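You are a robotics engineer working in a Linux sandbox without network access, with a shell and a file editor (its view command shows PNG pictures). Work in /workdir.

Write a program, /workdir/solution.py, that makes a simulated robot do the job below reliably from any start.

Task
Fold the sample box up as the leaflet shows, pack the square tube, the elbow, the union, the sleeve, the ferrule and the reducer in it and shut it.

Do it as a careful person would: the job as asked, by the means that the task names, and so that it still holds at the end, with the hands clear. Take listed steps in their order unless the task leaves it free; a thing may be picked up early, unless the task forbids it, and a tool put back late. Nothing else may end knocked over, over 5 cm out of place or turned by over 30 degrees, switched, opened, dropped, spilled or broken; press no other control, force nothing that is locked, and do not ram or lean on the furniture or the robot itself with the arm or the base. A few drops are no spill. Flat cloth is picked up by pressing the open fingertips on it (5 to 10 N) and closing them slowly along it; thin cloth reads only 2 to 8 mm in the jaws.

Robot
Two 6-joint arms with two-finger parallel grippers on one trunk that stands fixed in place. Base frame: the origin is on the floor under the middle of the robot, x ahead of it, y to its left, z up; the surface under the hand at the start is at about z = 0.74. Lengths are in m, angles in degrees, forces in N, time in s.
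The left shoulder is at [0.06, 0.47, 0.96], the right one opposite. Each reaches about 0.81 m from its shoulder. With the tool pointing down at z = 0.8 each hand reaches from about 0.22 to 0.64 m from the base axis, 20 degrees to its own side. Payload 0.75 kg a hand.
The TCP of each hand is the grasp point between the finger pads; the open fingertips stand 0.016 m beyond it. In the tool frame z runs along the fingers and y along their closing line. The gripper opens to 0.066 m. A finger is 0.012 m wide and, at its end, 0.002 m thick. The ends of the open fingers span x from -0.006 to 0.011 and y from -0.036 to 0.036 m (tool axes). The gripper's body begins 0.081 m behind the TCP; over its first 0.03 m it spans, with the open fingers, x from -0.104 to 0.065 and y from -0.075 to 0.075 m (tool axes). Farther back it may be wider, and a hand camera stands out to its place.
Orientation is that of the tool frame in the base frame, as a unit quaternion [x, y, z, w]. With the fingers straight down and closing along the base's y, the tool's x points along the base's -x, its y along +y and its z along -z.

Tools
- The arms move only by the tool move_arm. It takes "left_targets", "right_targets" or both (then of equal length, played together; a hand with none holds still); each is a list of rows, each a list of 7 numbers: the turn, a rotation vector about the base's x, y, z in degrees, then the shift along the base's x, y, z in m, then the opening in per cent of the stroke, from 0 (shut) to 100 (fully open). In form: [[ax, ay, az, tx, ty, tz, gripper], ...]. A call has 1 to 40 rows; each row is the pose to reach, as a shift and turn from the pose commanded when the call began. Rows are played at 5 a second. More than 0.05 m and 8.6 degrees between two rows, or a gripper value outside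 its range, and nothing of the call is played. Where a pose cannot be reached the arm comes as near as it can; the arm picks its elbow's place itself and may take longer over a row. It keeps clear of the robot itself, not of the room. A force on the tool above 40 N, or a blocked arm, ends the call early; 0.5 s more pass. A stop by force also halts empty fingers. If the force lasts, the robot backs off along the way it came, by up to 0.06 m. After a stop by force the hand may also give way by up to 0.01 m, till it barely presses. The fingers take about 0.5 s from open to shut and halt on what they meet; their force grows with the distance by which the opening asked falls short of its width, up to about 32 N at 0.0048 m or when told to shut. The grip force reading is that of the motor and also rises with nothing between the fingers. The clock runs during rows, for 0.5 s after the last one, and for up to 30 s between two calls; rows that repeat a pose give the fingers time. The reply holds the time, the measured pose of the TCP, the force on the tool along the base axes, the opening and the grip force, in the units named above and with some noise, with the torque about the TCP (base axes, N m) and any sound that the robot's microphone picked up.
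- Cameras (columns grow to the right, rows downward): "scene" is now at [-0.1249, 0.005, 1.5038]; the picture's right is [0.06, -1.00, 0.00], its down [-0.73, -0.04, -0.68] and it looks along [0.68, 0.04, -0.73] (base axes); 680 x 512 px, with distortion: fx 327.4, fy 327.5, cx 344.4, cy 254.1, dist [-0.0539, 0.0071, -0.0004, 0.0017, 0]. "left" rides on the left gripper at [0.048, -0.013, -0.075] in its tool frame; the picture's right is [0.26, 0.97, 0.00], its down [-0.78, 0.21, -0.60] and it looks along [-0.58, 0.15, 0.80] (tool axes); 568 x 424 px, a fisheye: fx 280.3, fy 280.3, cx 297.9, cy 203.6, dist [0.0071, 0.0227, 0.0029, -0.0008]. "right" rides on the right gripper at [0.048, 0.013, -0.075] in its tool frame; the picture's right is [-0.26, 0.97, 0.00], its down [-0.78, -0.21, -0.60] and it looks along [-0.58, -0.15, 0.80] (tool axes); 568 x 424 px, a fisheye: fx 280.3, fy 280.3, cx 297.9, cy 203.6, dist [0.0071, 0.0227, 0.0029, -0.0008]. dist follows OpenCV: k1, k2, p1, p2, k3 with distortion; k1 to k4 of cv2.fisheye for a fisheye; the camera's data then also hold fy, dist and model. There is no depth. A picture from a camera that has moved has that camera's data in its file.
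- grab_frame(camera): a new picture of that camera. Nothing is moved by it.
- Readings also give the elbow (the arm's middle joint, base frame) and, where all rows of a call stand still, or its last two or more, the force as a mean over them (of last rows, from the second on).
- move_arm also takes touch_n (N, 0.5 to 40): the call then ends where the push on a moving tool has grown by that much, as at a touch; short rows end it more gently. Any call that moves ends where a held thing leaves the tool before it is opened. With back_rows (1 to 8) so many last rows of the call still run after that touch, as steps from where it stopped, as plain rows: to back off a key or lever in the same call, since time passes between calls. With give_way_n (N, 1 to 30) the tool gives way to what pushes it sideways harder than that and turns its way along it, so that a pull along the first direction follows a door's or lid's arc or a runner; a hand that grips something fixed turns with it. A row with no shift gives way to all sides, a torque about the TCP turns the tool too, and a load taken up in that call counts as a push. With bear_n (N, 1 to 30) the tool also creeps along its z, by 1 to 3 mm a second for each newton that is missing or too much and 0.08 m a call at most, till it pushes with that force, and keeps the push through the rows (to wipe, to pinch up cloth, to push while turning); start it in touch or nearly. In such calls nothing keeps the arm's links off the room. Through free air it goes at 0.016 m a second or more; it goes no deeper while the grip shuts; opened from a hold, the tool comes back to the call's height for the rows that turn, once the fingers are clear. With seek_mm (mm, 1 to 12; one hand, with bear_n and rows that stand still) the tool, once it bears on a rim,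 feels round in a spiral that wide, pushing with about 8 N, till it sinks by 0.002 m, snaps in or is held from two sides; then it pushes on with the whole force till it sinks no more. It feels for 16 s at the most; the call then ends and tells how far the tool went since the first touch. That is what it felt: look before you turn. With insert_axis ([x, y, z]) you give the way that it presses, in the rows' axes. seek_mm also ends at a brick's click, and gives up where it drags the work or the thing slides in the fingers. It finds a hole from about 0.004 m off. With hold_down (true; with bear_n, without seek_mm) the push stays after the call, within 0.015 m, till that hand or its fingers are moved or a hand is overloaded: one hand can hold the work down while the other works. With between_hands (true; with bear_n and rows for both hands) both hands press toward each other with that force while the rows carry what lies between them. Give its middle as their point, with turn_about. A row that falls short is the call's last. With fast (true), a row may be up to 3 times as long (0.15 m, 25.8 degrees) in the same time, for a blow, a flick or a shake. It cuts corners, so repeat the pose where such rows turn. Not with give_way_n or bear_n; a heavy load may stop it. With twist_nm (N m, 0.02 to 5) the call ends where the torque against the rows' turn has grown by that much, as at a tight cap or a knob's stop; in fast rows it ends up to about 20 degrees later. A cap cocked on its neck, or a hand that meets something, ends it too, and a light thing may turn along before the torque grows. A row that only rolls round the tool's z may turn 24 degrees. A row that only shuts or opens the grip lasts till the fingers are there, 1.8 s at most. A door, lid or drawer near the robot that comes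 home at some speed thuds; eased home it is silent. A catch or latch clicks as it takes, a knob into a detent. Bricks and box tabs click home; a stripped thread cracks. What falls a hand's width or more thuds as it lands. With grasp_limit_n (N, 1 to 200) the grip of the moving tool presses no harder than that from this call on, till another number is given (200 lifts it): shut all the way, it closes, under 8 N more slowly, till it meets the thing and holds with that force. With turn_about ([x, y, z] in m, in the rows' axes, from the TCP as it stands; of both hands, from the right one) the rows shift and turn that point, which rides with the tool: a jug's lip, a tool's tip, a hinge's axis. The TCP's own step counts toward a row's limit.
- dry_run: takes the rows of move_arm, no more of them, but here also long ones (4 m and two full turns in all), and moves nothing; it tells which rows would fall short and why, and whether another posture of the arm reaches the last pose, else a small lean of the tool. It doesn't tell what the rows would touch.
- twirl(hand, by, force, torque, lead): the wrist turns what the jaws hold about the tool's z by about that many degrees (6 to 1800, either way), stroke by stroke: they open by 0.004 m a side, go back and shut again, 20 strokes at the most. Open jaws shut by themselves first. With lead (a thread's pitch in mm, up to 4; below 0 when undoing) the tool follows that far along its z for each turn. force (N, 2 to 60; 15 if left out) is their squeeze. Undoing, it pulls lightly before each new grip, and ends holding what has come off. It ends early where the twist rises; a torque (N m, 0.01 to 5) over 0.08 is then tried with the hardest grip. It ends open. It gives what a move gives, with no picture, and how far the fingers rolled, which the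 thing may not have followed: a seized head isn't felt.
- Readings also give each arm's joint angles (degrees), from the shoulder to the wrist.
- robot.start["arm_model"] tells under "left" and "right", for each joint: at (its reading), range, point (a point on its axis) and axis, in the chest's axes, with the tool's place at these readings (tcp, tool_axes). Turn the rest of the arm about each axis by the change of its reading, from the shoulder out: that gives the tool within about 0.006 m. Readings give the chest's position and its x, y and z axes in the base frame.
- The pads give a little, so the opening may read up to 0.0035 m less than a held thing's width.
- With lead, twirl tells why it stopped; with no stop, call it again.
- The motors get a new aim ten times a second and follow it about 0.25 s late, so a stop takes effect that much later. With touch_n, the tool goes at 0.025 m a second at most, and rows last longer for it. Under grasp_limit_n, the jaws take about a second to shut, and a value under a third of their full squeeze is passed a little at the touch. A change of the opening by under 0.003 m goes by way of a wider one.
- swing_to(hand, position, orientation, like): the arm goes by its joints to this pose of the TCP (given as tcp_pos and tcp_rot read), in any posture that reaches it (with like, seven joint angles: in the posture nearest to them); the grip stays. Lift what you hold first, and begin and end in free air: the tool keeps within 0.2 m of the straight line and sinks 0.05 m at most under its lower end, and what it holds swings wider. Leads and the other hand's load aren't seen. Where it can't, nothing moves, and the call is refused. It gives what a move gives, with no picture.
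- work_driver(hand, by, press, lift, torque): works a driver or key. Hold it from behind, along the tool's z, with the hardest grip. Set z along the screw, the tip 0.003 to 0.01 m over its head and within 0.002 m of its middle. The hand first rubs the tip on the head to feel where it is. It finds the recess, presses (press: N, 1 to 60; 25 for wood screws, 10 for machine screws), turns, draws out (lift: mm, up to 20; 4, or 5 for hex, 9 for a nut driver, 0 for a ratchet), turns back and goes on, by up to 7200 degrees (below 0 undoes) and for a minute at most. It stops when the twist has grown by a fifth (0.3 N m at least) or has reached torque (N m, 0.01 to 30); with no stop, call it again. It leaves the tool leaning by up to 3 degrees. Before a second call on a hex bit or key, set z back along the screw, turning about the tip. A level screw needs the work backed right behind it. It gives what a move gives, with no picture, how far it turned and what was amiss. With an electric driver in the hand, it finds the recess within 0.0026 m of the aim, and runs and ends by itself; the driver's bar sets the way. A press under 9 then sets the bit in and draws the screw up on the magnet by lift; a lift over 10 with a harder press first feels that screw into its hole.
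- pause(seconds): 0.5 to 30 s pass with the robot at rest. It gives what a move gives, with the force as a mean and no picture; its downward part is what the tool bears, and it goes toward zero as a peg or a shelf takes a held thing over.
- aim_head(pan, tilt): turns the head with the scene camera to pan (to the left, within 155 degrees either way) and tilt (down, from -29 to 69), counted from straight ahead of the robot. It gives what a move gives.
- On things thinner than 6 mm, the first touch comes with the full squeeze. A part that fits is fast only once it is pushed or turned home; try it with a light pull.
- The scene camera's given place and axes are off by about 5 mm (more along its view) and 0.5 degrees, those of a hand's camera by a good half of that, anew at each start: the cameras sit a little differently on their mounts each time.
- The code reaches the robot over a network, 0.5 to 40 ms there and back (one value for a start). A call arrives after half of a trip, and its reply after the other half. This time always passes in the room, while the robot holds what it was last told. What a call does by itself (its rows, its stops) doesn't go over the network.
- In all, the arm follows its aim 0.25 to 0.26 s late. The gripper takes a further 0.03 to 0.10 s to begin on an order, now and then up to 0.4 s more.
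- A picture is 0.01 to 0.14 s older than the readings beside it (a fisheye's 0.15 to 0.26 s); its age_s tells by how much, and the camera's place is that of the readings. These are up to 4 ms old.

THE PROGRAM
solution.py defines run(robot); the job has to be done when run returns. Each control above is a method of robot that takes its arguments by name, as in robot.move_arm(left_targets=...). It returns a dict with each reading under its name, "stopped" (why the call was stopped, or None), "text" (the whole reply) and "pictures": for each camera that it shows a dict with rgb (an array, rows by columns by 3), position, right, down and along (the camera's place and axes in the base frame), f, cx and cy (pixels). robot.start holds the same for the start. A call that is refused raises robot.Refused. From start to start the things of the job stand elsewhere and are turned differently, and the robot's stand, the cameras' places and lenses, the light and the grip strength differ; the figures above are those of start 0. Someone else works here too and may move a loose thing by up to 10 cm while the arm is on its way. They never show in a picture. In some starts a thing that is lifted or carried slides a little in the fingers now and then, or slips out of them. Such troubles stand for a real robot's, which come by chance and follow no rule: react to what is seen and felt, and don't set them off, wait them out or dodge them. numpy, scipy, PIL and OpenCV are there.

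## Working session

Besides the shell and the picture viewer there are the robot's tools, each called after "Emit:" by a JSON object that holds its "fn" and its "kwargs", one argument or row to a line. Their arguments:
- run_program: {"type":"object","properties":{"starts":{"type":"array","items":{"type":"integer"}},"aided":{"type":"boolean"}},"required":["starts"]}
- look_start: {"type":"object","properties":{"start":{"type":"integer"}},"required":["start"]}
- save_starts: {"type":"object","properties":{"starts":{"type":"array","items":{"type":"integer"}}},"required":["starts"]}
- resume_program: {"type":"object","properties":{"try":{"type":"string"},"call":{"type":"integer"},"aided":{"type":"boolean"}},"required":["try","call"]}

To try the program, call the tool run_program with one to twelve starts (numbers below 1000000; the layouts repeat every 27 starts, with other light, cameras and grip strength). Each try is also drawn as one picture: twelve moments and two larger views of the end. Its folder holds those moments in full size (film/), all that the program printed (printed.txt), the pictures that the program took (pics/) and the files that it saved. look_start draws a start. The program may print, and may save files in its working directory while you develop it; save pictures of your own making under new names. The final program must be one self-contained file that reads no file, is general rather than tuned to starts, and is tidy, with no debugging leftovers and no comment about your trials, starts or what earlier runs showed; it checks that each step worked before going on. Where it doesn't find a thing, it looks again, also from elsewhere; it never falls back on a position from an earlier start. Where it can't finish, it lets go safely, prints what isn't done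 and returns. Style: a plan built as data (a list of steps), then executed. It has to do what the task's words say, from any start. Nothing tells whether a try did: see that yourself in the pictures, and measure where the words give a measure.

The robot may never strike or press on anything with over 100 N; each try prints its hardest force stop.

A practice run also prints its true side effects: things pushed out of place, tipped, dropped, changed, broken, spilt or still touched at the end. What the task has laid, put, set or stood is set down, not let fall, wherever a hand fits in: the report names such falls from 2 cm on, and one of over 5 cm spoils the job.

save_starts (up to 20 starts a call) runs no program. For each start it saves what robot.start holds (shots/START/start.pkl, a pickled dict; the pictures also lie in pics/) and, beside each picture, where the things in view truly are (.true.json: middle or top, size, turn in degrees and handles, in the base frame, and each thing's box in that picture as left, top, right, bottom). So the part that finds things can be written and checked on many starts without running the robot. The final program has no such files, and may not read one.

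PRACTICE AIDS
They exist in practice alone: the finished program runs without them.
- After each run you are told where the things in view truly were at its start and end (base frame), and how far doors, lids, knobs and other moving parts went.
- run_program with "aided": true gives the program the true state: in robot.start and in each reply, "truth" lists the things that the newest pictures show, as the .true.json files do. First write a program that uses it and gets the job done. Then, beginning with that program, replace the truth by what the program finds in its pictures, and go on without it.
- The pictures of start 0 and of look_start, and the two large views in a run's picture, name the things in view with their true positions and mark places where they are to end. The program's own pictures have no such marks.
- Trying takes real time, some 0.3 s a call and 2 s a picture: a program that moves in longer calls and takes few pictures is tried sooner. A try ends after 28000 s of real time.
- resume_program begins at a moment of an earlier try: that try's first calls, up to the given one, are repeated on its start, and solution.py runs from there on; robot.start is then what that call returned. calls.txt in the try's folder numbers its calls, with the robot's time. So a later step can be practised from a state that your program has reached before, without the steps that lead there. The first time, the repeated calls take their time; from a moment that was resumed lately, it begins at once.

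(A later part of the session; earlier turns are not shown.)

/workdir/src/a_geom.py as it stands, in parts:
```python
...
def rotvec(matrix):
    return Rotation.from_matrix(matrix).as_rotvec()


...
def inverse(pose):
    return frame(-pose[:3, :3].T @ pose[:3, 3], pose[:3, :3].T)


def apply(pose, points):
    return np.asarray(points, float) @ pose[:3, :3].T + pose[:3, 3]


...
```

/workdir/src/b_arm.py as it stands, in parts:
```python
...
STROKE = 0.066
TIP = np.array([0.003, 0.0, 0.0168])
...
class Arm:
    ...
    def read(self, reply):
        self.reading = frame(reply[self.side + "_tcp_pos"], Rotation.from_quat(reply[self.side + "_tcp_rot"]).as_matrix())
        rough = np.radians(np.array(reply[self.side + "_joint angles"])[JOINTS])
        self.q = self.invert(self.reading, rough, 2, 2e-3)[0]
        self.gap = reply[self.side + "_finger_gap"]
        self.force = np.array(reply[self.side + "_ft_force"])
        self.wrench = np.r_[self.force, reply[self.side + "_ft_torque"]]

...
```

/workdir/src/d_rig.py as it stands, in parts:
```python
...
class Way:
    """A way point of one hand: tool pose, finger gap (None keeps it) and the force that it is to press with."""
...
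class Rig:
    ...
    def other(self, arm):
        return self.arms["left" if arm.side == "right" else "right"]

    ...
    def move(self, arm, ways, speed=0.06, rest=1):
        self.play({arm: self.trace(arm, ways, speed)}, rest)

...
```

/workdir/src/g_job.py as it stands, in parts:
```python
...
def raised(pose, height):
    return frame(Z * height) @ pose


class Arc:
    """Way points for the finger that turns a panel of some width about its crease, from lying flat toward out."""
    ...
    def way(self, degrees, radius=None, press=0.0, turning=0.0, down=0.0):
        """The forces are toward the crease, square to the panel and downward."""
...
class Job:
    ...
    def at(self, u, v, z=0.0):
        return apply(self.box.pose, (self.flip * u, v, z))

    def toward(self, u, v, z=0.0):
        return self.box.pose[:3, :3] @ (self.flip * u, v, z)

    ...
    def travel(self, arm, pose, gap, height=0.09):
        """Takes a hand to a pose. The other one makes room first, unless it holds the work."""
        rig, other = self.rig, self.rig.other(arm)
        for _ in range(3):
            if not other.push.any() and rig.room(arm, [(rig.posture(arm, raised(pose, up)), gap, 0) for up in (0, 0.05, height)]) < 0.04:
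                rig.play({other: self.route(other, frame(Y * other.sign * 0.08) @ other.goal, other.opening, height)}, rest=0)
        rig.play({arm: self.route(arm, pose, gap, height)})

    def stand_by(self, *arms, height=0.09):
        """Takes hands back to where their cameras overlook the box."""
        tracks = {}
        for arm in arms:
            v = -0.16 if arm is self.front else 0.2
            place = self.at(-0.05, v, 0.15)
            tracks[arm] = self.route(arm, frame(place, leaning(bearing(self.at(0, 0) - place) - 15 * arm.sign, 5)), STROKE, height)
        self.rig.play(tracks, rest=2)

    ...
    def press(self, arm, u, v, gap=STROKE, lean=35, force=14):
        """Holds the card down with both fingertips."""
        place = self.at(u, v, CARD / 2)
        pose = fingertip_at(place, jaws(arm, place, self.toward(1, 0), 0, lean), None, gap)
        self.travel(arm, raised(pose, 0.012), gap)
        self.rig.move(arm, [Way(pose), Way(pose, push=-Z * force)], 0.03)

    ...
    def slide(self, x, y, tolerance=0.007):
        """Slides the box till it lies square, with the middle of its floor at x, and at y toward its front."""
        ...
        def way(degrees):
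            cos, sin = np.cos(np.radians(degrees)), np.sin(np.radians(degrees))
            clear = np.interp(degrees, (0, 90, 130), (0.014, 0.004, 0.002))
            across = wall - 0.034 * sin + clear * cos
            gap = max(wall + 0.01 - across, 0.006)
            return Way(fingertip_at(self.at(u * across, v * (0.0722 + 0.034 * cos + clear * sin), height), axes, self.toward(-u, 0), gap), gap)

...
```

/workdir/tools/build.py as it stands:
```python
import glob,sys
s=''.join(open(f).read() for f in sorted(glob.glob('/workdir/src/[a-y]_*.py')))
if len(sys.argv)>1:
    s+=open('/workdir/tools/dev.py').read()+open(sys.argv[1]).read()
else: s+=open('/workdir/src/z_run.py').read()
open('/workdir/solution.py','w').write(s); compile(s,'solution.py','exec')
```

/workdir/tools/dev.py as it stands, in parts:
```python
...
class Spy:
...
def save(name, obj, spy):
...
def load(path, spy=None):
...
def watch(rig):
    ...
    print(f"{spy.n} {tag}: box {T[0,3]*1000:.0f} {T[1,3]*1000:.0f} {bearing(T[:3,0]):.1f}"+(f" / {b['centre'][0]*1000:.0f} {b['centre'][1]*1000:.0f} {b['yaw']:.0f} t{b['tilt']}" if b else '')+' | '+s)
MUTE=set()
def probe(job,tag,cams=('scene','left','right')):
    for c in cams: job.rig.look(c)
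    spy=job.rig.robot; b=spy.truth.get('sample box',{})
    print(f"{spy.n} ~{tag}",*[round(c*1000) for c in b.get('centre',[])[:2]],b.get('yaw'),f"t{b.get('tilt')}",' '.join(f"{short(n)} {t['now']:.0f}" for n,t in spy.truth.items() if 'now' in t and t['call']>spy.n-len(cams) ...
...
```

```bash
cd /workdir && python3 - <<'EOF'
p='src/g_job.py'; s=open(p).read()
s=s.replace('''            v = -0.16 if arm is self.front else 0.2
''','''            other = self.rig.other(arm)
            v = -0.16 if arm is self.front else 0.2
            if other.push.any() and arm is self.rear:
                v = max(v, apply(inverse(self.box.pose), other.goal[:3, 3])[1] + 0.17)
''')
open(p,'w').write(s)
EOF
cat > exp/e6.py <<'EOF'
def run(robot):
    spy=Spy(robot); job=load('/workdir/runs/039_start12/f.pkl',spy); watch(job.rig); MUTE.update({'Rbe','Lbe','r','Rside','Lside','Rfe','Lfe','l','top','inner','front'})
    job.slide(.39,.075); save('s',job,spy)
    u=1; rig=job.rig; arm=job.rear
    job.press(job.front, -0.02 * u, 0.178, 0.045, 38, 16)
    arc=Arc(arm, job.at(0.0975 * u, 0.228), job.toward(u, 0), 0.0465, 25); w=arc.width
    def say(tag,pic=False):
        P=arm.pose; f=np.sign(P[:3,1]@arc.out); tip=apply(P,TIP+Y*f*arm.gap/2)-arc.hinge
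        e=np.degrees(rotvec(P[:3,:3]@arm.goal[:3,:3].T))
        print(tag,f'r {tip@arc.out*1000:.1f} z {tip[2]*1000:.1f} tilt {np.degrees(np.arcsin(-P[:3,2]@arc.out)):.1f} rot',e,'F',arm.force,'pin',(job.front.pose-job.front.goal)[:3,3]*1000)
        if pic: job.probe('',('right',))
    above = Way(raised(arc.way(0, w + .006).pose, 0.008), STROKE)
    job.travel(arm, above.pose, STROKE); say('above')
    for k in range(2):
        rig.move(arm, [arc.way(0, w + 0.006, down=4)], 0.03); say('down',1)
        rig.move(arm, [arc.way(0, w, 7.5, down=4)], 0.01, rest=2); say('in',1)
        rig.move(arm, [arc.way(0, w, 6, down=2), arc.way(0, w, 5)], 0.01); say('light')
        rig.move(arm, [arc.way(2.5, w, 5)], 0.01); say('2.5',1)
        if k: rig.move(arm, [arc.way(12, w, 6, 1.5)], 0.015); say('12',1)
        else: rig.move(arm, [arc.way(2.5, w + 0.006)], 0.04, rest=0); say('back')
EOF
sed -i 's/abs(t\[.now.\])>3 and short(n) not in MUTE/abs(t["now"])>LEAST[0] and short(n) not in MUTE/; s/^MUTE=set()/MUTE=set(); LEAST=[3]/' tools/dev.py; sed -i "s/{t\['now'\]:.0f}\" for n,t in spy.truth.items() if 'now' in t and t\['call'\]>spy.n-len(cams)/{t['now']:.{int(LEAST[0]<1)}f}\" for n,t in spy.truth.items() if 'now' in t and t['call']>spy.n-len(cams)/" tools/dev.py; sed -i 's/    u=1; rig/    LEAST[0]=.25; u=1; rig/' exp/e6.py
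python3 tools/build.py exp/e6.py
```

```text
(no output)
```

Emit:
{"fn": "resume_program", "kwargs": {
  "try": "runs/039_start12",
  "call": 211,
  "aided": true
}}

```text
start 12: the program ran to its end; ended at 354 s after 37 calls; force stops 0; side effects: sample box lid is still touched; picture: runs/041_start12/film.png
truly, at the start (base frame, m): sample box middle [0.409, 0.037, 0.741], turned -180.0 degrees; square tube middle [0.642, 0.426, 0.75], turned 44.0 degrees; sample box inside top [0.409, 0.036, 0.742], turned -180.0 degrees; elbow middle [0.422, 0.386, 0.752], turned -74.0 degrees; union middle [0.674, 0.343, 0.755], turned -92.0 degrees; sleeve middle [0.631, -0.371, 0.75], turned 3.0 degrees; ferrule middle [0.408, -0.326, 0.751], turned -142.0 degrees; reducer middle [0.309, -0.344, 0.755], turned -159.0 degrees; sample box inner wall middle [0.408, 0.198, 0.741], turned to -0.0 degrees (shut 90.0, open 0.0); sample box wall top middle [0.408, 0.169, 0.741], turned to -0.0 degrees (shut 90.0, open 0.0); sample box front wall middle [0.408, 0.139, 0.741], turned to -0.0 degrees (shut 90.0, open 0.0); sample box right lid wing middle [0.292, -0.167, 0.741], turned to 0.0 degrees (shut 90.0, open 0.0); sample box right front ear middle [0.281, 0.138, 0.741], turned to -0.0 degrees (shut 90.0, open 0.0); sample box right back ear middle [0.282, -0.064, 0.741], turned to 0.0 degrees (shut 90.0, open 0.0); sample box lid middle [0.41, -0.162, 0.741], turned to 0.0 degrees (shut 90.0, open 0.0); sample box back wall middle [0.41, -0.064, 0.741], turned to -0.0 degrees (shut 90.0, open 0.0)
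truly, at the end (base frame, m): sample box middle [0.39, 0.076, 0.741], turned 178.0 degrees; square tube middle [0.642, 0.426, 0.75], turned 44.0 degrees; sample box inside top [0.39, 0.075, 0.742], turned 178.0 degrees; elbow middle [0.422, 0.386, 0.752], turned -74.0 degrees; union middle [0.674, 0.343, 0.755], turned -92.0 degrees; sleeve middle [0.631, -0.371, 0.75], turned 3.0 degrees; ferrule middle [0.405, -0.343, 0.751], turned -129.0 degrees; reducer middle [0.309, -0.344, 0.755], turned -159.0 degrees; sample box left lid wing middle [0.5, -0.132, 0.741], turned to 0.9 degrees (shut 90.0, open 0.0); sample box lid middle [0.382, -0.124, 0.741], turned to 0.1 degrees (shut 90.0, open 0.0); sample box back wall middle [0.386, -0.026, 0.741], turned to -0.1 degrees (shut 90.0, open 0.0); sample box right lid wing middle [0.263, -0.122, 0.741], turned to 0.2 degrees (shut 90.0, open 0.0); sample box right back ear middle [0.314, 0.007, 0.768], turned to 91.0 degrees (shut 90.0, open 0.0); sample box lid flap middle [0.377, -0.218, 0.741], turned to 0.3 degrees (shut 90.0, open 0.0); sample box left back ear middle [0.46, 0.001, 0.768], turned to 90.8 degrees (shut 90.0, open 0.0); sample box right side middle [0.289, 0.08, 0.768], turned to 88.7 degrees (shut 90.0, open 0.0)
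truly, parts that move: sample box inner wall turns from 90 (shut) to 0 (open) degrees: -0 at the start, -0 to 105.6 on the way, 104.2 at the end; sample box wall top turns from 90 (shut) to 0 (open) degrees: -0 at the start, -0 to 73.8 on the way, 73.8 at the end; sample box front wall turns from 90 (shut) to 0 (open) degrees: -0 at the start, -0 to 89.6 on the way, 89.6 at the end; sample box right lid wing turns from 90 (shut) to 0 (open) degrees: 0 at the start, 0 to 0.2 on the way, 0.2 at the end; sample box right front ear turns from 90 (shut) to 0 (open) degrees: -0 at the start, -0 to 89.6 on the way, 89.6 at the end; sample box right back ear turns from 90 (shut) to 0 (open) degrees: 0 at the start, 0 to 91.3 on the way, 91 at the end; sample box lid turns from 90 (shut) to 0 (open) degrees: 0 at the start, 0 to 0.8 on the way, 0.1 at the end; sample box back wall turns from 90 (shut) to 0 (open) degrees: -0 at the start, -1 to -0 on the way, -0.1 at the end
219 track 0.87: box 398 74 179.6 / 399 71 179 t0 | front 91/90 top 76/74 inner 107/104 Rside 88/89 Rfe 91/90 Rbe 91 Lside 90/89 Lfe 92 Lbe 91
225 track 0.88: box 390 76 179.9 / 392 74 179 t0 | front 92/90 top 72/74 inner 103/104 Rside 88/89 Rfe 91/90 Rbe 91 Lside 89/89 Lfe 89 Lbe 91
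== saved s after call 226 t=329.1
above r 51.8 z 7.7 tilt 6.1 rot [-0.2  0.1  0.2] F [3.1 0.8 4.4] pin [-2.7  2.2  0.8]
down r 50.8 z -2.0 tilt 6.0 rot [-0.3 -0.   0.4] F [-14.2  -8.3   7.5] pin [-2.8  2.3  0.9]
233 ~ 392 76 179.0 t0 flap 0.3
in r 39.8 z -0.9 tilt 7.8 rot [-0.1  1.8 -0.6] F [30.4 10.4 -3.7] pin [-6.6  2.2  0.8]
235 ~ 391 76 178.0 t0 flap 0.3 Lwing 1.0
light r 37.0 z 1.9 tilt 7.8 rot [ 0.5  1.8 -0.2] F [ 1.8  1.4 -3.3] pin [-6.7  2.3  0.8]
2.5 r 36.1 z 2.5 tilt 7.8 rot [ 0.5  1.8 -0.2] F [19.5 12.7 -5. ] pin [-6.7  2.3  0.8]
238 ~ 391 76 178.0 t0 flap 0.3 Lwing 1.0
back r 51.1 z 1.8 tilt 6.2 rot [ 0.2  0.2 -0.3] F [-17.4 -10.8   1.6] pin [-6.7  2.3  0.8]
down r 51.7 z -2.3 tilt 5.9 rot [-0.3 -0.1  0.3] F [11.2  8.3 10.8] pin [-6.6  2.4  0.7]
241 ~ 391 76 178.0 t0 flap 0.3 Lwing 1.0
in r 36.9 z -1.4 tilt 8.0 rot [ 0.   2.  -0.5] F [28.8 11.7 -4.5] pin [-9.1  2.6  0.7]
243 ~ 390 76 178.0 t0 flap 0.3 Lwing 1.5
light r 37.5 z 1.1 tilt 7.8 rot [ 0.7  1.8 -0.4] F [-4.8 -4.2 -4.7] pin [-9.   2.6  0.7]
2.5 r 35.7 z 1.7 tilt 7.8 rot [ 0.7  1.8 -0.3] F [11.4  7.  -5.8] pin [-9.   2.6  0.7]
246 ~ 390 76 178.0 t0 flap 0.3 Lwing 0.9
12 r 28.7 z 6.9 tilt 9.4 rot [0.5 3.  0.2] F [-2.3 -1.6 -6.5] pin [-9.   2.6  0.7]
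248 ~ 390 76 178.0 t0 flap 0.3 Lwing 0.9
```

```bash
cd /workdir && ls && wc -l src/*.py tools/*.py exp/*.py && cat src/a_geom.py src/b_arm.py
```

```text
exp
pics
runs
shots
solution.py
src
start0
tools
  145 src/a_geom.py
  177 src/b_arm.py
  216 src/c_box.py
  140 src/d_rig.py
   47 src/e_calib.py
   36 src/f_track.py
  303 src/g_job.py
   36 tools/ba.py
    6 tools/build.py
   33 tools/cam.py
  110 tools/dev.py
   53 tools/flat.py
   23 tools/fric.py
   25 tools/kin.py
   25 tools/kp.py
   11 tools/lib.py
   16 tools/mont.py
   15 tools/resid.py
   33 exp/e1.py
   23 exp/e2.py
   15 exp/e3.py
   16 exp/e4.py
    3 exp/e5.py
   20 exp/e6.py
   21 exp/e7.py
   19 exp/trial.py
 1567 total
import re

import cv2
import numpy as np
from scipy.ndimage import gaussian_filter, map_coordinates
from scipy.optimize import least_squares
from scipy.spatial.transform import Rotation

TABLE = 0.74
CARD = 0.0016
X, Y, Z = np.eye(3)


class Trouble(Exception):
    """A step that could not be done."""


class Halted(Trouble):
    """A move that ended early."""


# ---------------------------------------------------------------- geometry

def unit(v):
    v = np.asarray(v, float)
    return v / (np.linalg.norm(v, axis=-1, keepdims=True) + 1e-12)


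def rot(vector):
    """Rotation matrix of a rotation vector in radians."""
    return cv2.Rodrigues(np.asarray(vector, float))[0]


def rotvec(matrix):
    return Rotation.from_matrix(matrix).as_rotvec()


def frame(place=(0, 0, 0), axes=None):
    pose = np.eye(4)
    pose[:3, 3] = place
    if axes is not None:
        pose[:3, :3] = axes
    return pose


def turn(axis, degrees, pivot=(0, 0, 0)):
    """The rigid motion that turns about an axis through a pivot."""
    axes = rot(unit(axis) * np.radians(degrees))
    return frame(pivot - axes @ np.asarray(pivot, float), axes)


def inverse(pose):
    return frame(-pose[:3, :3].T @ pose[:3, 3], pose[:3, :3].T)


def apply(pose, points):
    return np.asarray(points, float) @ pose[:3, :3].T + pose[:3, 3]


def twist(values):
    """A small motion given as rotation vector and shift."""
    return frame(values[3:6], rot(values[:3]))


def blend(first, second, share):
    step = rotvec(second[:3, :3] @ first[:3, :3].T)
    return frame(first[:3, 3] + share * (second[:3, 3] - first[:3, 3]), rot(step * share) @ first[:3, :3])


def apart(first, second):
    """Distance and angle (degrees) between two poses."""
    return (np.linalg.norm(first[:3, 3] - second[:3, 3]),
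            np.degrees(np.linalg.norm(rotvec(second[:3, :3] @ first[:3, :3].T))))


def wrap(degrees):
    return (degrees + 180) % 360 - 180


def heading(degrees):
    return np.array([np.cos(np.radians(degrees)), np.sin(np.radians(degrees)), 0.0])


def bearing(vector):
    return np.degrees(np.arctan2(vector[1], vector[0]))


def tool_axes(along, closing):
    """Tool axes with the fingers along one direction and their closing line nearest to another."""
    z = unit(along)
    y = unit(closing - z * np.dot(closing, z))
    return np.column_stack([np.cross(y, z), y, z])


# ---------------------------------------------------------------- pictures

class Picture:
    """One picture with its lens, its pose in the room and two maps: log brightness and log red/blue."""

    def __init__(self, data):
        self.rgb = np.asarray(data["rgb"])[..., :3]
        axes = Rotation.from_matrix(np.column_stack([data["right"], data["down"], data["along"]])).as_matrix()
        self.pose = frame(data["position"], axes)
        self.focal = np.array([data["f"], data.get("fy", data["f"])], float)
        self.centre = np.array([data["cx"], data["cy"]], float)
        self.dist = np.array(data.get("dist", np.zeros(5)), float)
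        self.fisheye = data.get("model") == "fisheye"
        values = self.rgb.astype(np.float32) + 4
        self.warmth = gaussian_filter(np.log(values[..., 0] / values[..., 2]), 0.8)
        self.light = gaussian_filter(np.log(values.mean(2)), 0.7)
        self.hidden = np.zeros(self.light.shape, np.float32)

    def lens(self, local):
        """Pixels of points given in the camera's frame."""
        k = self.dist
        if self.fisheye:
            radius = np.hypot(local[..., 0], local[..., 1]) + 1e-12
            angle = np.minimum(np.arctan2(radius, local[..., 2]), 1.7)
            a2 = angle * angle
            scale = angle * (1 + a2 * (k[0] + a2 * (k[1] + a2 * (k[2] + a2 * k[3])))) / radius
            return local[..., :2] * scale[..., None] * self.focal + self.centre
        depth = np.maximum(local[..., 2], 1e-3)
        x, y = local[..., 0] / depth, local[..., 1] / depth
        r2 = np.minimum(x * x + y * y, 3.0)
        gain = 1 + r2 * (k[0] + r2 * (k[1] + r2 * k[4]))
        bent = np.stack([x * gain + 2 * k[2] * x * y + k[3] * (r2 + 2 * x * x),
                         y * gain + k[2] * (r2 + 2 * y * y) + 2 * k[3] * x * y], -1)
        return bent * self.focal + self.centre

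    def project(self, points):
        return self.lens(apply(inverse(self.pose), points))

    def rays(self, pixels):
        pixels = np.asarray(pixels, float).reshape(-1, 1, 2)
        matrix = np.array([[self.focal[0], 0, self.centre[0]], [0, self.focal[1], self.centre[1]], [0, 0, 1]])
        undo = cv2.fisheye.undistortPoints if self.fisheye else cv2.undistortPoints
        flat = undo(pixels, matrix, self.dist).reshape(-1, 2)
        return unit(np.column_stack([flat, np.ones(len(flat))])) @ self.pose[:3, :3].T

    def on_plane(self, pixels, height):
        rays = self.rays(pixels)
        return self.pose[:3, 3] + rays * ((height - self.pose[2, 3]) / rays[:, 2])[:, None]

    def sample(self, image, pixels, outside=0.0):
        return map_coordinates(image, [pixels[..., 1], pixels[..., 0]], order=1, cval=outside)


# ---------------------------------------------------------------- arms

JOINTS = [0, 1, 3, 4, 5, 6]
STROKE = 0.066
TIP = np.array([0.003, 0.0, 0.0168])
MOUNTS = {"left": frame((0.0482, -0.0127, -0.0748), rot((-0.5439, -0.4181, 1.2644))),
          "right": frame((0.0482, 0.0128, -0.0742), rot((-0.4481, -0.5825, 1.7594)))}
FINGER = np.array([(0.008, 0.0, 0.0168), (-0.0019, 0.0, 0.0169), (-0.0273, 0.0069, -0.055), (0.0165, 0.0199, -0.025),
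                   (0.008, 0.0024, 0.0168), (-0.0019, 0.002, 0.0169), (-0.013, 0.02, -0.025), (-0.028, 0.026, -0.055),
                   (0.028, 0.0069, -0.042), (0.028, 0.026, -0.042), (0.028, 0.0069, -0.055), (0.028, 0.026, -0.06),
                   (-0.02, 0.008, -0.081), (0.02, 0.008, -0.081), (-0.02, 0.03, -0.081), (0.02, 0.03, -0.081)])
STIFFNESS = np.array([110.0, 265.0, 227.0, 15.0, 37.0, 10.0])


class Arm:
    """Kinematics of one arm, its calibration and the play that friction leaves in its joints."""

    def __init__(self, start, side):
        model = start["arm_model"][side]
        self.side = side
        self.sign = 1 if side == "left" else -1
        self.zero = np.radians(np.array(model["at"])[JOINTS])
        self.limits = np.radians(np.array(model["range"])[JOINTS])
        self.pivots = np.array(model["point"])[JOINTS] + start["chest position"]
        self.axes = unit(np.array(model["axis"])[JOINTS])
        self.home = frame(np.add(model["tcp"], start["chest position"]),
                          Rotation.from_matrix(np.array(model["tool_axes"]).T).as_matrix())
        self.shoulder = self.pivots[1]
        self.offsets = np.zeros(6)
        self.mount = MOUNTS[side]
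        self.way = np.zeros(6)
        self.opening = STROKE
        self.push = np.zeros(3)
        self.read(start)
        self.order = self.reading.copy()
        self.goal, self.aim, self.lost = self.pose, self.q, False

    def chain(self, q):
        """The flange pose at these joint angles, with each joint's axis and a point on it."""
        axes, place = np.eye(3), np.zeros(3)
        lines, points = [], []
        for axis, pivot, angle in zip(self.axes, self.pivots, q - self.zero):
            lines.append(axes @ axis)
            points.append(axes @ pivot + place)
            step = rot(axis * angle)
            place = place + axes @ (pivot - step @ pivot)
            axes = axes @ step
        return frame(place, axes) @ self.home, np.array(lines), np.array(points)

    def jacobian(self, q):
        pose, lines, points = self.chain(q)
        return pose, np.vstack([np.cross(lines, pose[:3, 3] - points).T, lines.T])

    def invert(self, target, q, rounds=40, damping=2e-6):
        """Joint angles near q that bring the flange to the target, and the error that is left."""
        for _ in range(rounds):
            pose, jacobian = self.jacobian(q)
            error = np.r_[target[:3, 3] - pose[:3, 3], 0.2 * rotvec(target[:3, :3] @ pose[:3, :3].T)]
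            if np.linalg.norm(error) < 3e-5:
                break
            jacobian[3:] *= 0.2
            step = jacobian.T @ np.linalg.solve(jacobian @ jacobian.T + damping * np.eye(6), error)
            q = np.clip(q + step * min(1.0, 0.3 / np.abs(step).max()), *self.limits.T)
        return q, np.linalg.norm(error)

    def true_pose(self, q):
        return self.chain(q + self.offsets)[0]

    def solve(self, pose, q):
        """Joint readings at which the fingers truly stand at this pose."""
        q, error = self.invert(pose, q + self.offsets)
        return q - self.offsets, error

    def read(self, reply):
        self.reading = frame(reply[self.side + "_tcp_pos"], Rotation.from_quat(reply[self.side + "_tcp_rot"]).as_matrix())
        rough = np.radians(np.array(reply[self.side + "_joint angles"])[JOINTS])
        self.q = self.invert(self.reading, rough, 2, 2e-3)[0]
        self.gap = reply[self.side + "_finger_gap"]
        self.force = np.array(reply[self.side + "_ft_force"])
        self.wrench = np.r_[self.force, reply[self.side + "_ft_torque"]]

    @property
    def pose(self):
        return self.true_pose(self.q)

    def lag(self, q):
        """How far each joint sags under the arm's weight, and how far friction makes it trail its order."""
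        pose, lines, points = self.chain(q)
        hand = pose[:3, 3] - 0.1 * pose[:3, 2]
        arm_lever = np.cross(0.3 * points[2] + 0.35 * points[4] + 0.35 * hand - points[1], lines[1])[2]
        hand_lever = np.cross(hand - points[4], lines[4])[2]
        return (np.radians([0, 3.6 * arm_lever, 0.33, 0, 2.8 * hand_lever, 0]),
                np.radians([0.14, 0.4 + 1.9 * arm_lever, 0.38, 0.12, 0.22, 0.14]))

    def orders(self, path, pushes):
        """Poses to command so that the joints, lagging by their play, follow a path of joint angles."""
        poses = []
        for q, push in zip(path, pushes):
            aim = q + self.jacobian(q)[1][:3].T @ push / STIFFNESS
            moved = np.abs(aim - self.aim) > np.radians(0.06)
            self.way, self.aim = np.where(moved, np.sign(aim - self.aim), self.way), np.where(moved, aim, self.aim)
            sag, play = self.lag(q)
            poses.append(self.chain(aim + self.way * play - sag)[0])
        return poses

    def postures(self, pose):
        """The sets of joint readings that reach a pose, elbow up."""
        wrist = pose[:3, 3] - 0.2 * pose[:3, 2] - self.shoulder
        swing = -self.sign * np.arctan2(wrist[1], wrist[0])
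        first = self.solve(pose, self.q)
        found = [first[0]] if first[1] < 3e-4 else []
        for roll, pitch, spin in ((0, 1, 0), (0, 1, 2.2), (0, 1, -2.2), (1.5, 1, -1.5), (-1.5, 1, 1.5), (0, -0.5, 1), (0, -0.5, -1)):
            if found:
                break
            q, error = self.solve(pose, np.array([swing, 0.5, 1.5, roll, pitch, spin]))
            found += [q] * bool(error < 3e-4)
        for q in found[:1]:
            flipped = q + self.offsets
            flipped[3:] = flipped[3] + np.pi, -flipped[4], flipped[5] + np.pi
            flipped[[3, 5]] = (flipped[[3, 5]] + np.pi) % (2 * np.pi) - np.pi
            other, error = self.solve(pose, flipped - self.offsets)
            found += [other] * bool(error < 3e-4)
        return found


def finger_points(gap):
    """The corners of both fingers in the tool's frame."""
    return np.array([(FINGER + (0, gap / 2, 0)) * (1, side, 1) for side in (-1, 1)])


def hand_blocks(gap):
    """The hand as blocks in the tool's frame, each by two opposite corners."""
    return np.array([[(-0.033, -0.075, -0.115), (0.033, 0.075, -0.081)], [(-0.104, -0.022, -0.135), (-0.04, 0.022, -0.085)],
                     [(0.03, -0.025, -0.1), (0.065, 0.025, -0.07)], [(-0.03, -0.03, -0.24), (0.03, 0.03, -0.12)],
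                     [(-0.028, -gap / 2 - 0.027, -0.081), (0.028, gap / 2 + 0.027, -0.04)],
                     [(-0.01, -gap / 2 - 0.012, -0.04), (0.014, gap / 2 + 0.012, 0.017)]])


def hand_points(gap):
    grid = np.array(np.meshgrid(*[np.linspace(0, 1, 5)] * 3)).reshape(3, -1).T
    return np.vstack([low + grid * (high - low) for low, high in hand_blocks(gap)])


def hand_distance(points, pose, gap):
    """How near some points come to a hand."""
    local, blocks = apply(inverse(pose), points)[:, None], hand_blocks(gap)
    return np.linalg.norm(np.maximum(np.maximum(blocks[:, 0] - local, local - blocks[:, 1]), 0), axis=2).min()


def fit_mount(pictures, side):
    """Where the hand's camera sits on the tool, from the outline of the open fingertips."""
    light = np.exp(np.percentile([picture.light for picture in pictures], 75, axis=0))
    places, ways = [], []
    for sign, corners in zip((-1, 1), finger_points(STROKE)):
        for first, second, count, sense in ((4, 3, 14, -1), (0, 1, 6, 1), (1, 2, 18, 1)):
            for share in np.linspace(0.12, 0.8, count):
                places.append(corners[first] + share * (corners[second] - corners[first]))
                ways.append((corners[second] - corners[first]) * sign * sense)
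    places, ways = np.array(places), np.array(ways)

    def pixels(shift, points):
        return pictures[0].lens(apply(inverse(MOUNTS[side]), points - shift))

    shift = np.zeros(3)
    for span in (32, 24, 16, 10, 6, 3):
        spots = pixels(shift, places)
        across = unit((pixels(shift, places + 1e-3 * ways) - spots) @ [[0, 1], [-1, 0]])
        steps = np.arange(-span - 2, span + 2.01, 0.25)
        profile = pictures[0].sample(light, spots[:, None] + across[:, None] * steps[:, None])
        rise = (profile[:, 12:-4] - profile[:, 4:-12]) * (profile[:, :-16] < 0.7 * profile[:, 16:])
        found = spots + across * steps[8:-8][rise.argmax(1)][:, None]
        clear = rise.max(1) > 15
        shift = least_squares(lambda s: np.r_[((pixels(s, places) - found) * across).sum(1) * clear, s / 0.01],
                              shift, x_scale=0.001, loss="cauchy", f_scale=span / 5).x
    return frame(shift) @ MOUNTS[side]
```

```bash
cd /workdir && cat src/d_rig.py src/e_calib.py
```

```text
# ---------------------------------------------------------------- the robot

class Way:
    """A way point of one hand: tool pose, finger gap (None keeps it) and the force that it is to press with."""

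    def __init__(self, pose, gap=None, push=(0, 0, 0)):
        self.pose, self.gap, self.push = pose, gap, np.array(push, float)


class Rig:
    """Moves the calibrated arms and takes pictures."""

    def __init__(self, robot):
        self.robot = robot
        self.arms = {side: Arm(robot.start, side) for side in ("left", "right")}
        self.scene_error = np.eye(4)
        self.clicks = 0

    def note(self, reply):
        for arm in self.arms.values():
            arm.read(reply)
        self.clicks += str(reply.get("heard")).count("click")
        return reply

    def look(self, camera):
        picture = Picture(self.robot.grab_frame(camera=camera)["pictures"][camera])
        dark = picture.light < np.percentile(picture.light, 90) - 0.95
        dark &= picture.warmth < np.median(picture.warmth[dark]) + 0.3
        if camera == "scene":
            picture.pose = self.scene_error @ picture.pose
        else:
            arm = self.arms[camera]
            picture.pose, picture.q = arm.pose @ arm.mount, arm.q
        picture.hidden = cv2.dilate(cv2.morphologyEx(dark.astype(np.float32), cv2.MORPH_OPEN, np.ones((4, 4))), np.ones((5, 5)))
        return picture

    def command(self, arm, order, q):
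        """Commands a pose outright. Rows only tell changes, and a stop leaves it unknown what they start from."""
        self.note(self.robot.swing_to(hand=arm.side, position=order[:3, 3].tolist(),
                                      orientation=Rotation.from_matrix(order[:3, :3]).as_quat().tolist(),
                                      like=np.degrees(np.insert(q, 2, 0)).tolist()))
        arm.order, arm.lost = order, False

    def swing(self, arm, q):
        arm.way = np.sign(q - arm.q)
        self.command(arm, arm.chain(q)[0], q)
        arm.goal, arm.aim, arm.push = arm.pose, arm.q, np.zeros(3)

    def trace(self, arm, ways, speed, after=None):
        """Rows (joint readings, gap, push) along straight lines through the way points, from here or after a row."""
        rows, q = [], after[0] if after else arm.q
        last = Way(arm.true_pose(q), *after[1:]) if after else Way(arm.goal, arm.opening, arm.push)
        for way in ways:
            way = Way(way.pose, last.gap if way.gap is None else way.gap, way.push)
            distance, angle = apart(last.pose, way.pose)
            count = int(max(distance / (0.2 * speed), angle / min(6.0, 80 * speed), abs(way.gap - last.gap) / 0.025) + 0.999) or 1
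            for share in np.arange(1, count + 1) / count:
                q, error = arm.solve(blend(last.pose, way.pose, share), q)
                if error > 0.002:
                    raise Trouble(f"the {arm.side} hand cannot reach {way.pose[:3, 3].round(3)}")
                rows.append((q, last.gap + share * (way.gap - last.gap), last.push + share * (way.push - last.push)))
            last = way
        return rows

    def other(self, arm):
        return self.arms["left" if arm.side == "right" else "right"]

    def room(self, arm, rows):
        """How near the hand comes to the other one along these rows."""
        other = self.other(arm)
        return min(hand_distance(apply(arm.true_pose(q), hand_points(gap)), other.goal, other.opening) for q, gap, _ in rows)

    def play(self, tracks, rest=1):
        """Plays rows for one or both arms together; the shorter track waits at its end."""
        if len(tracks) == 1 and any(self.room(arm, rows[1:] or rows) <= 0 for arm, rows in tracks.items()):
            raise Trouble("the hands would meet")
        length = max(len(rows) for rows in tracks.values()) + rest
        orders = [{arm: (arm.order, arm.opening) for arm in self.arms.values()} for _ in range(length)]
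        for arm, rows in tracks.items():
            rows = rows + rows[-1:] * (length - len(rows))
            for order, pose, row in zip(orders, arm.orders([row[0] for row in rows], [row[2] for row in rows]), rows):
                order[arm] = (pose, row[1])
        while orders:
            orders = orders[self.send(orders):]
        for arm, rows in tracks.items():
            arm.goal, arm.push = arm.true_pose(rows[-1][0]), rows[-1][2]

    def send(self, orders):
        """Makes one call of as many orders as fit into it, and tells how many of them are done."""
        steps, last = [], {arm: arm.order for arm in self.arms.values()}
        for index, order in enumerate(orders):
            spans = [apart(last[arm], pose) for arm, (pose, _) in order.items()]
            count = int(max(max(distance / 0.048, angle / 8.3) for distance, angle in spans)) + 1
            steps += [(index + part // count, {arm: (blend(last[arm], pose, part / count), gap) for arm, (pose, gap) in order.items()})
                      for part in range(1, count + 1)]
            last = {arm: pose for arm, (pose, _) in order.items()}
        steps = steps[:40]
        reply = self.note(self.robot.move_arm(**{arm.side + "_targets": [
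            [*np.degrees(rotvec(step[arm][0][:3, :3] @ arm.order[:3, :3].T)).tolist(),
             *(step[arm][0][:3, 3] - arm.order[:3, 3]).tolist(), float(np.clip(step[arm][1] / STROKE, 0, 1) * 100)]
            for _, step in steps] for arm in last}))
        stop, row = str(reply["stopped"]), re.search(r"row (\d+)", str(reply["stopped"]))
        done, step = steps[min(int(row[1]), len(steps)) - 1 if row else -1]
        for arm in last:
            arm.order, arm.opening = step[arm]
        if "left the tool" in stop:
            for arm in sorted(last, key=lambda arm: -np.linalg.norm(arm.push)):
                self.command(arm, arm.order, arm.q)
        elif reply["stopped"] or "out of reach" in reply["text"]:
            for arm in last:
                arm.order, arm.goal, arm.aim, arm.push, arm.lost = arm.reading.copy(), arm.pose, arm.q, np.zeros(3), True
            raise Halted(stop if reply["stopped"] else "a pose was out of reach")
        return done

    def move(self, arm, ways, speed=0.06, rest=1):
        self.play({arm: self.trace(arm, ways, speed)}, rest)

    def steer(self, arm, ways, speed=0.04, most=7.0, spy=None):
        """Takes way points one call at a time, each time pushing harder against what held the hand off the last one."""
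        extra = np.zeros(3)
        for way in ways:
            self.move(arm, [Way(way.pose, way.gap, way.push + extra)], speed)
            reach = arm.jacobian(arm.q)[1][:3]
            extra += 0.7 * np.linalg.solve(reach / STIFFNESS @ reach.T, (arm.goal - arm.pose)[:3, 3])
            extra *= min(1, most / np.linalg.norm(extra))
            if spy: spy(extra)

    def glide(self, arm, q, gap=None, first=None):
        """Rows that take the joints straight to a posture."""
        gap, first = arm.opening if gap is None else gap, arm.q if first is None else first
        count = int(max(np.abs(q - first).max() / 0.16, apart(arm.true_pose(first), arm.true_pose(q))[0] / 0.03)) + 1
        return [(first + (q - first) * share, gap, np.zeros(3)) for share in np.arange(1, count + 1) / count]

    def posture(self, arm, pose):
        found = arm.postures(pose)
        if not found:
            raise Trouble(f"the {arm.side} hand cannot reach {pose[:3, 3].round(3)}")
        return min(found, key=lambda q: np.abs(q - arm.q)[3:].sum() + 0.5 * abs(q[3]))


# ---------------------------------------------------------------- calibration

def leaning(yaw, lean, roll=0):
    """Tool axes: fingers down, then leant toward the heading yaw and rolled about themselves (degrees)."""
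    return rot(Z * np.radians(yaw)) @ rot(Y * np.radians(180 - lean)) @ rot(Z * np.radians(roll))


def fit_arms(arms, pictures, pose):
    """Fits the arms' joint offsets, the cameras' mounts and the blank's pose to pictures of the flat blank."""
    mounts = {side: fit_mount(pictures[side], side) for side in arms}

    def unpack(values):
        blank = shifted(pose, np.r_[0, 0, values[24], values[25:27], 0])
        return blank, {side: (values[12 * i:12 * i + 6], mounts[side] @ twist(values[12 * i + 6:12 * i + 12]))
                       for i, side in enumerate(arms)}

    def misfit(values, views):
        blank, models = unpack(values)
        rows = [values / np.array(([0.015, 0.012, 0.012, 0.05, 0.02, 0.08] + [0.005] * 3 + [0.0007] * 3) * 2 + [0.03, 0.02, 0.02])]
        for side, q, seen, root in views:
            expected = inverse(arms[side].chain(q + models[side][0])[0] @ models[side][1]) @ blank
            rows.append(root @ np.r_[rotvec(expected[:3, :3] @ seen[:3, :3].T), expected[:3, 3] - seen[:3, 3]])
        return np.concatenate(rows)

    values = np.zeros(27)
    for spans, rolls, least in (((45, 35, 25, 16, 10, 6, 3, 3), (0, -6, 6), 0.7), ((14, 9, 6, 3, 3), (0,), 0.7), ((6, 3, 2), (0,), 0.75)):
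        blank, models = unpack(values)
        views = []
        for side, arm in arms.items():
            for picture in pictures[side]:
                for roll in rolls:
                    picture.pose = arm.chain(picture.q + models[side][0])[0] @ turn(Z, roll) @ models[side][1]
                    found, information, share = fit_view(picture, Box(blank), spans)
                    if share > least:
                        axes = np.kron(np.eye(2), picture.pose[:3, :3].T)
                        seen = inverse(picture.pose) @ found
                        spread = axes @ np.linalg.inv(information + np.eye(6)) @ axes.T * 9 + np.diag([0.003] * 3 + [0.0008] * 3) ** 2
                        views.append((side, picture.q, seen, np.linalg.cholesky(np.linalg.inv(spread)).T))
                        break
        values = least_squares(misfit, values, args=(views,), x_scale=0.01, loss="soft_l1").x
    blank, models = unpack(values)
    for side, arm in arms.items():
        arm.offsets, arm.mount = models[side]
        arm.goal = arm.pose
    return blank, {side: sum(view[0] == side for view in views) for side in arms}
```

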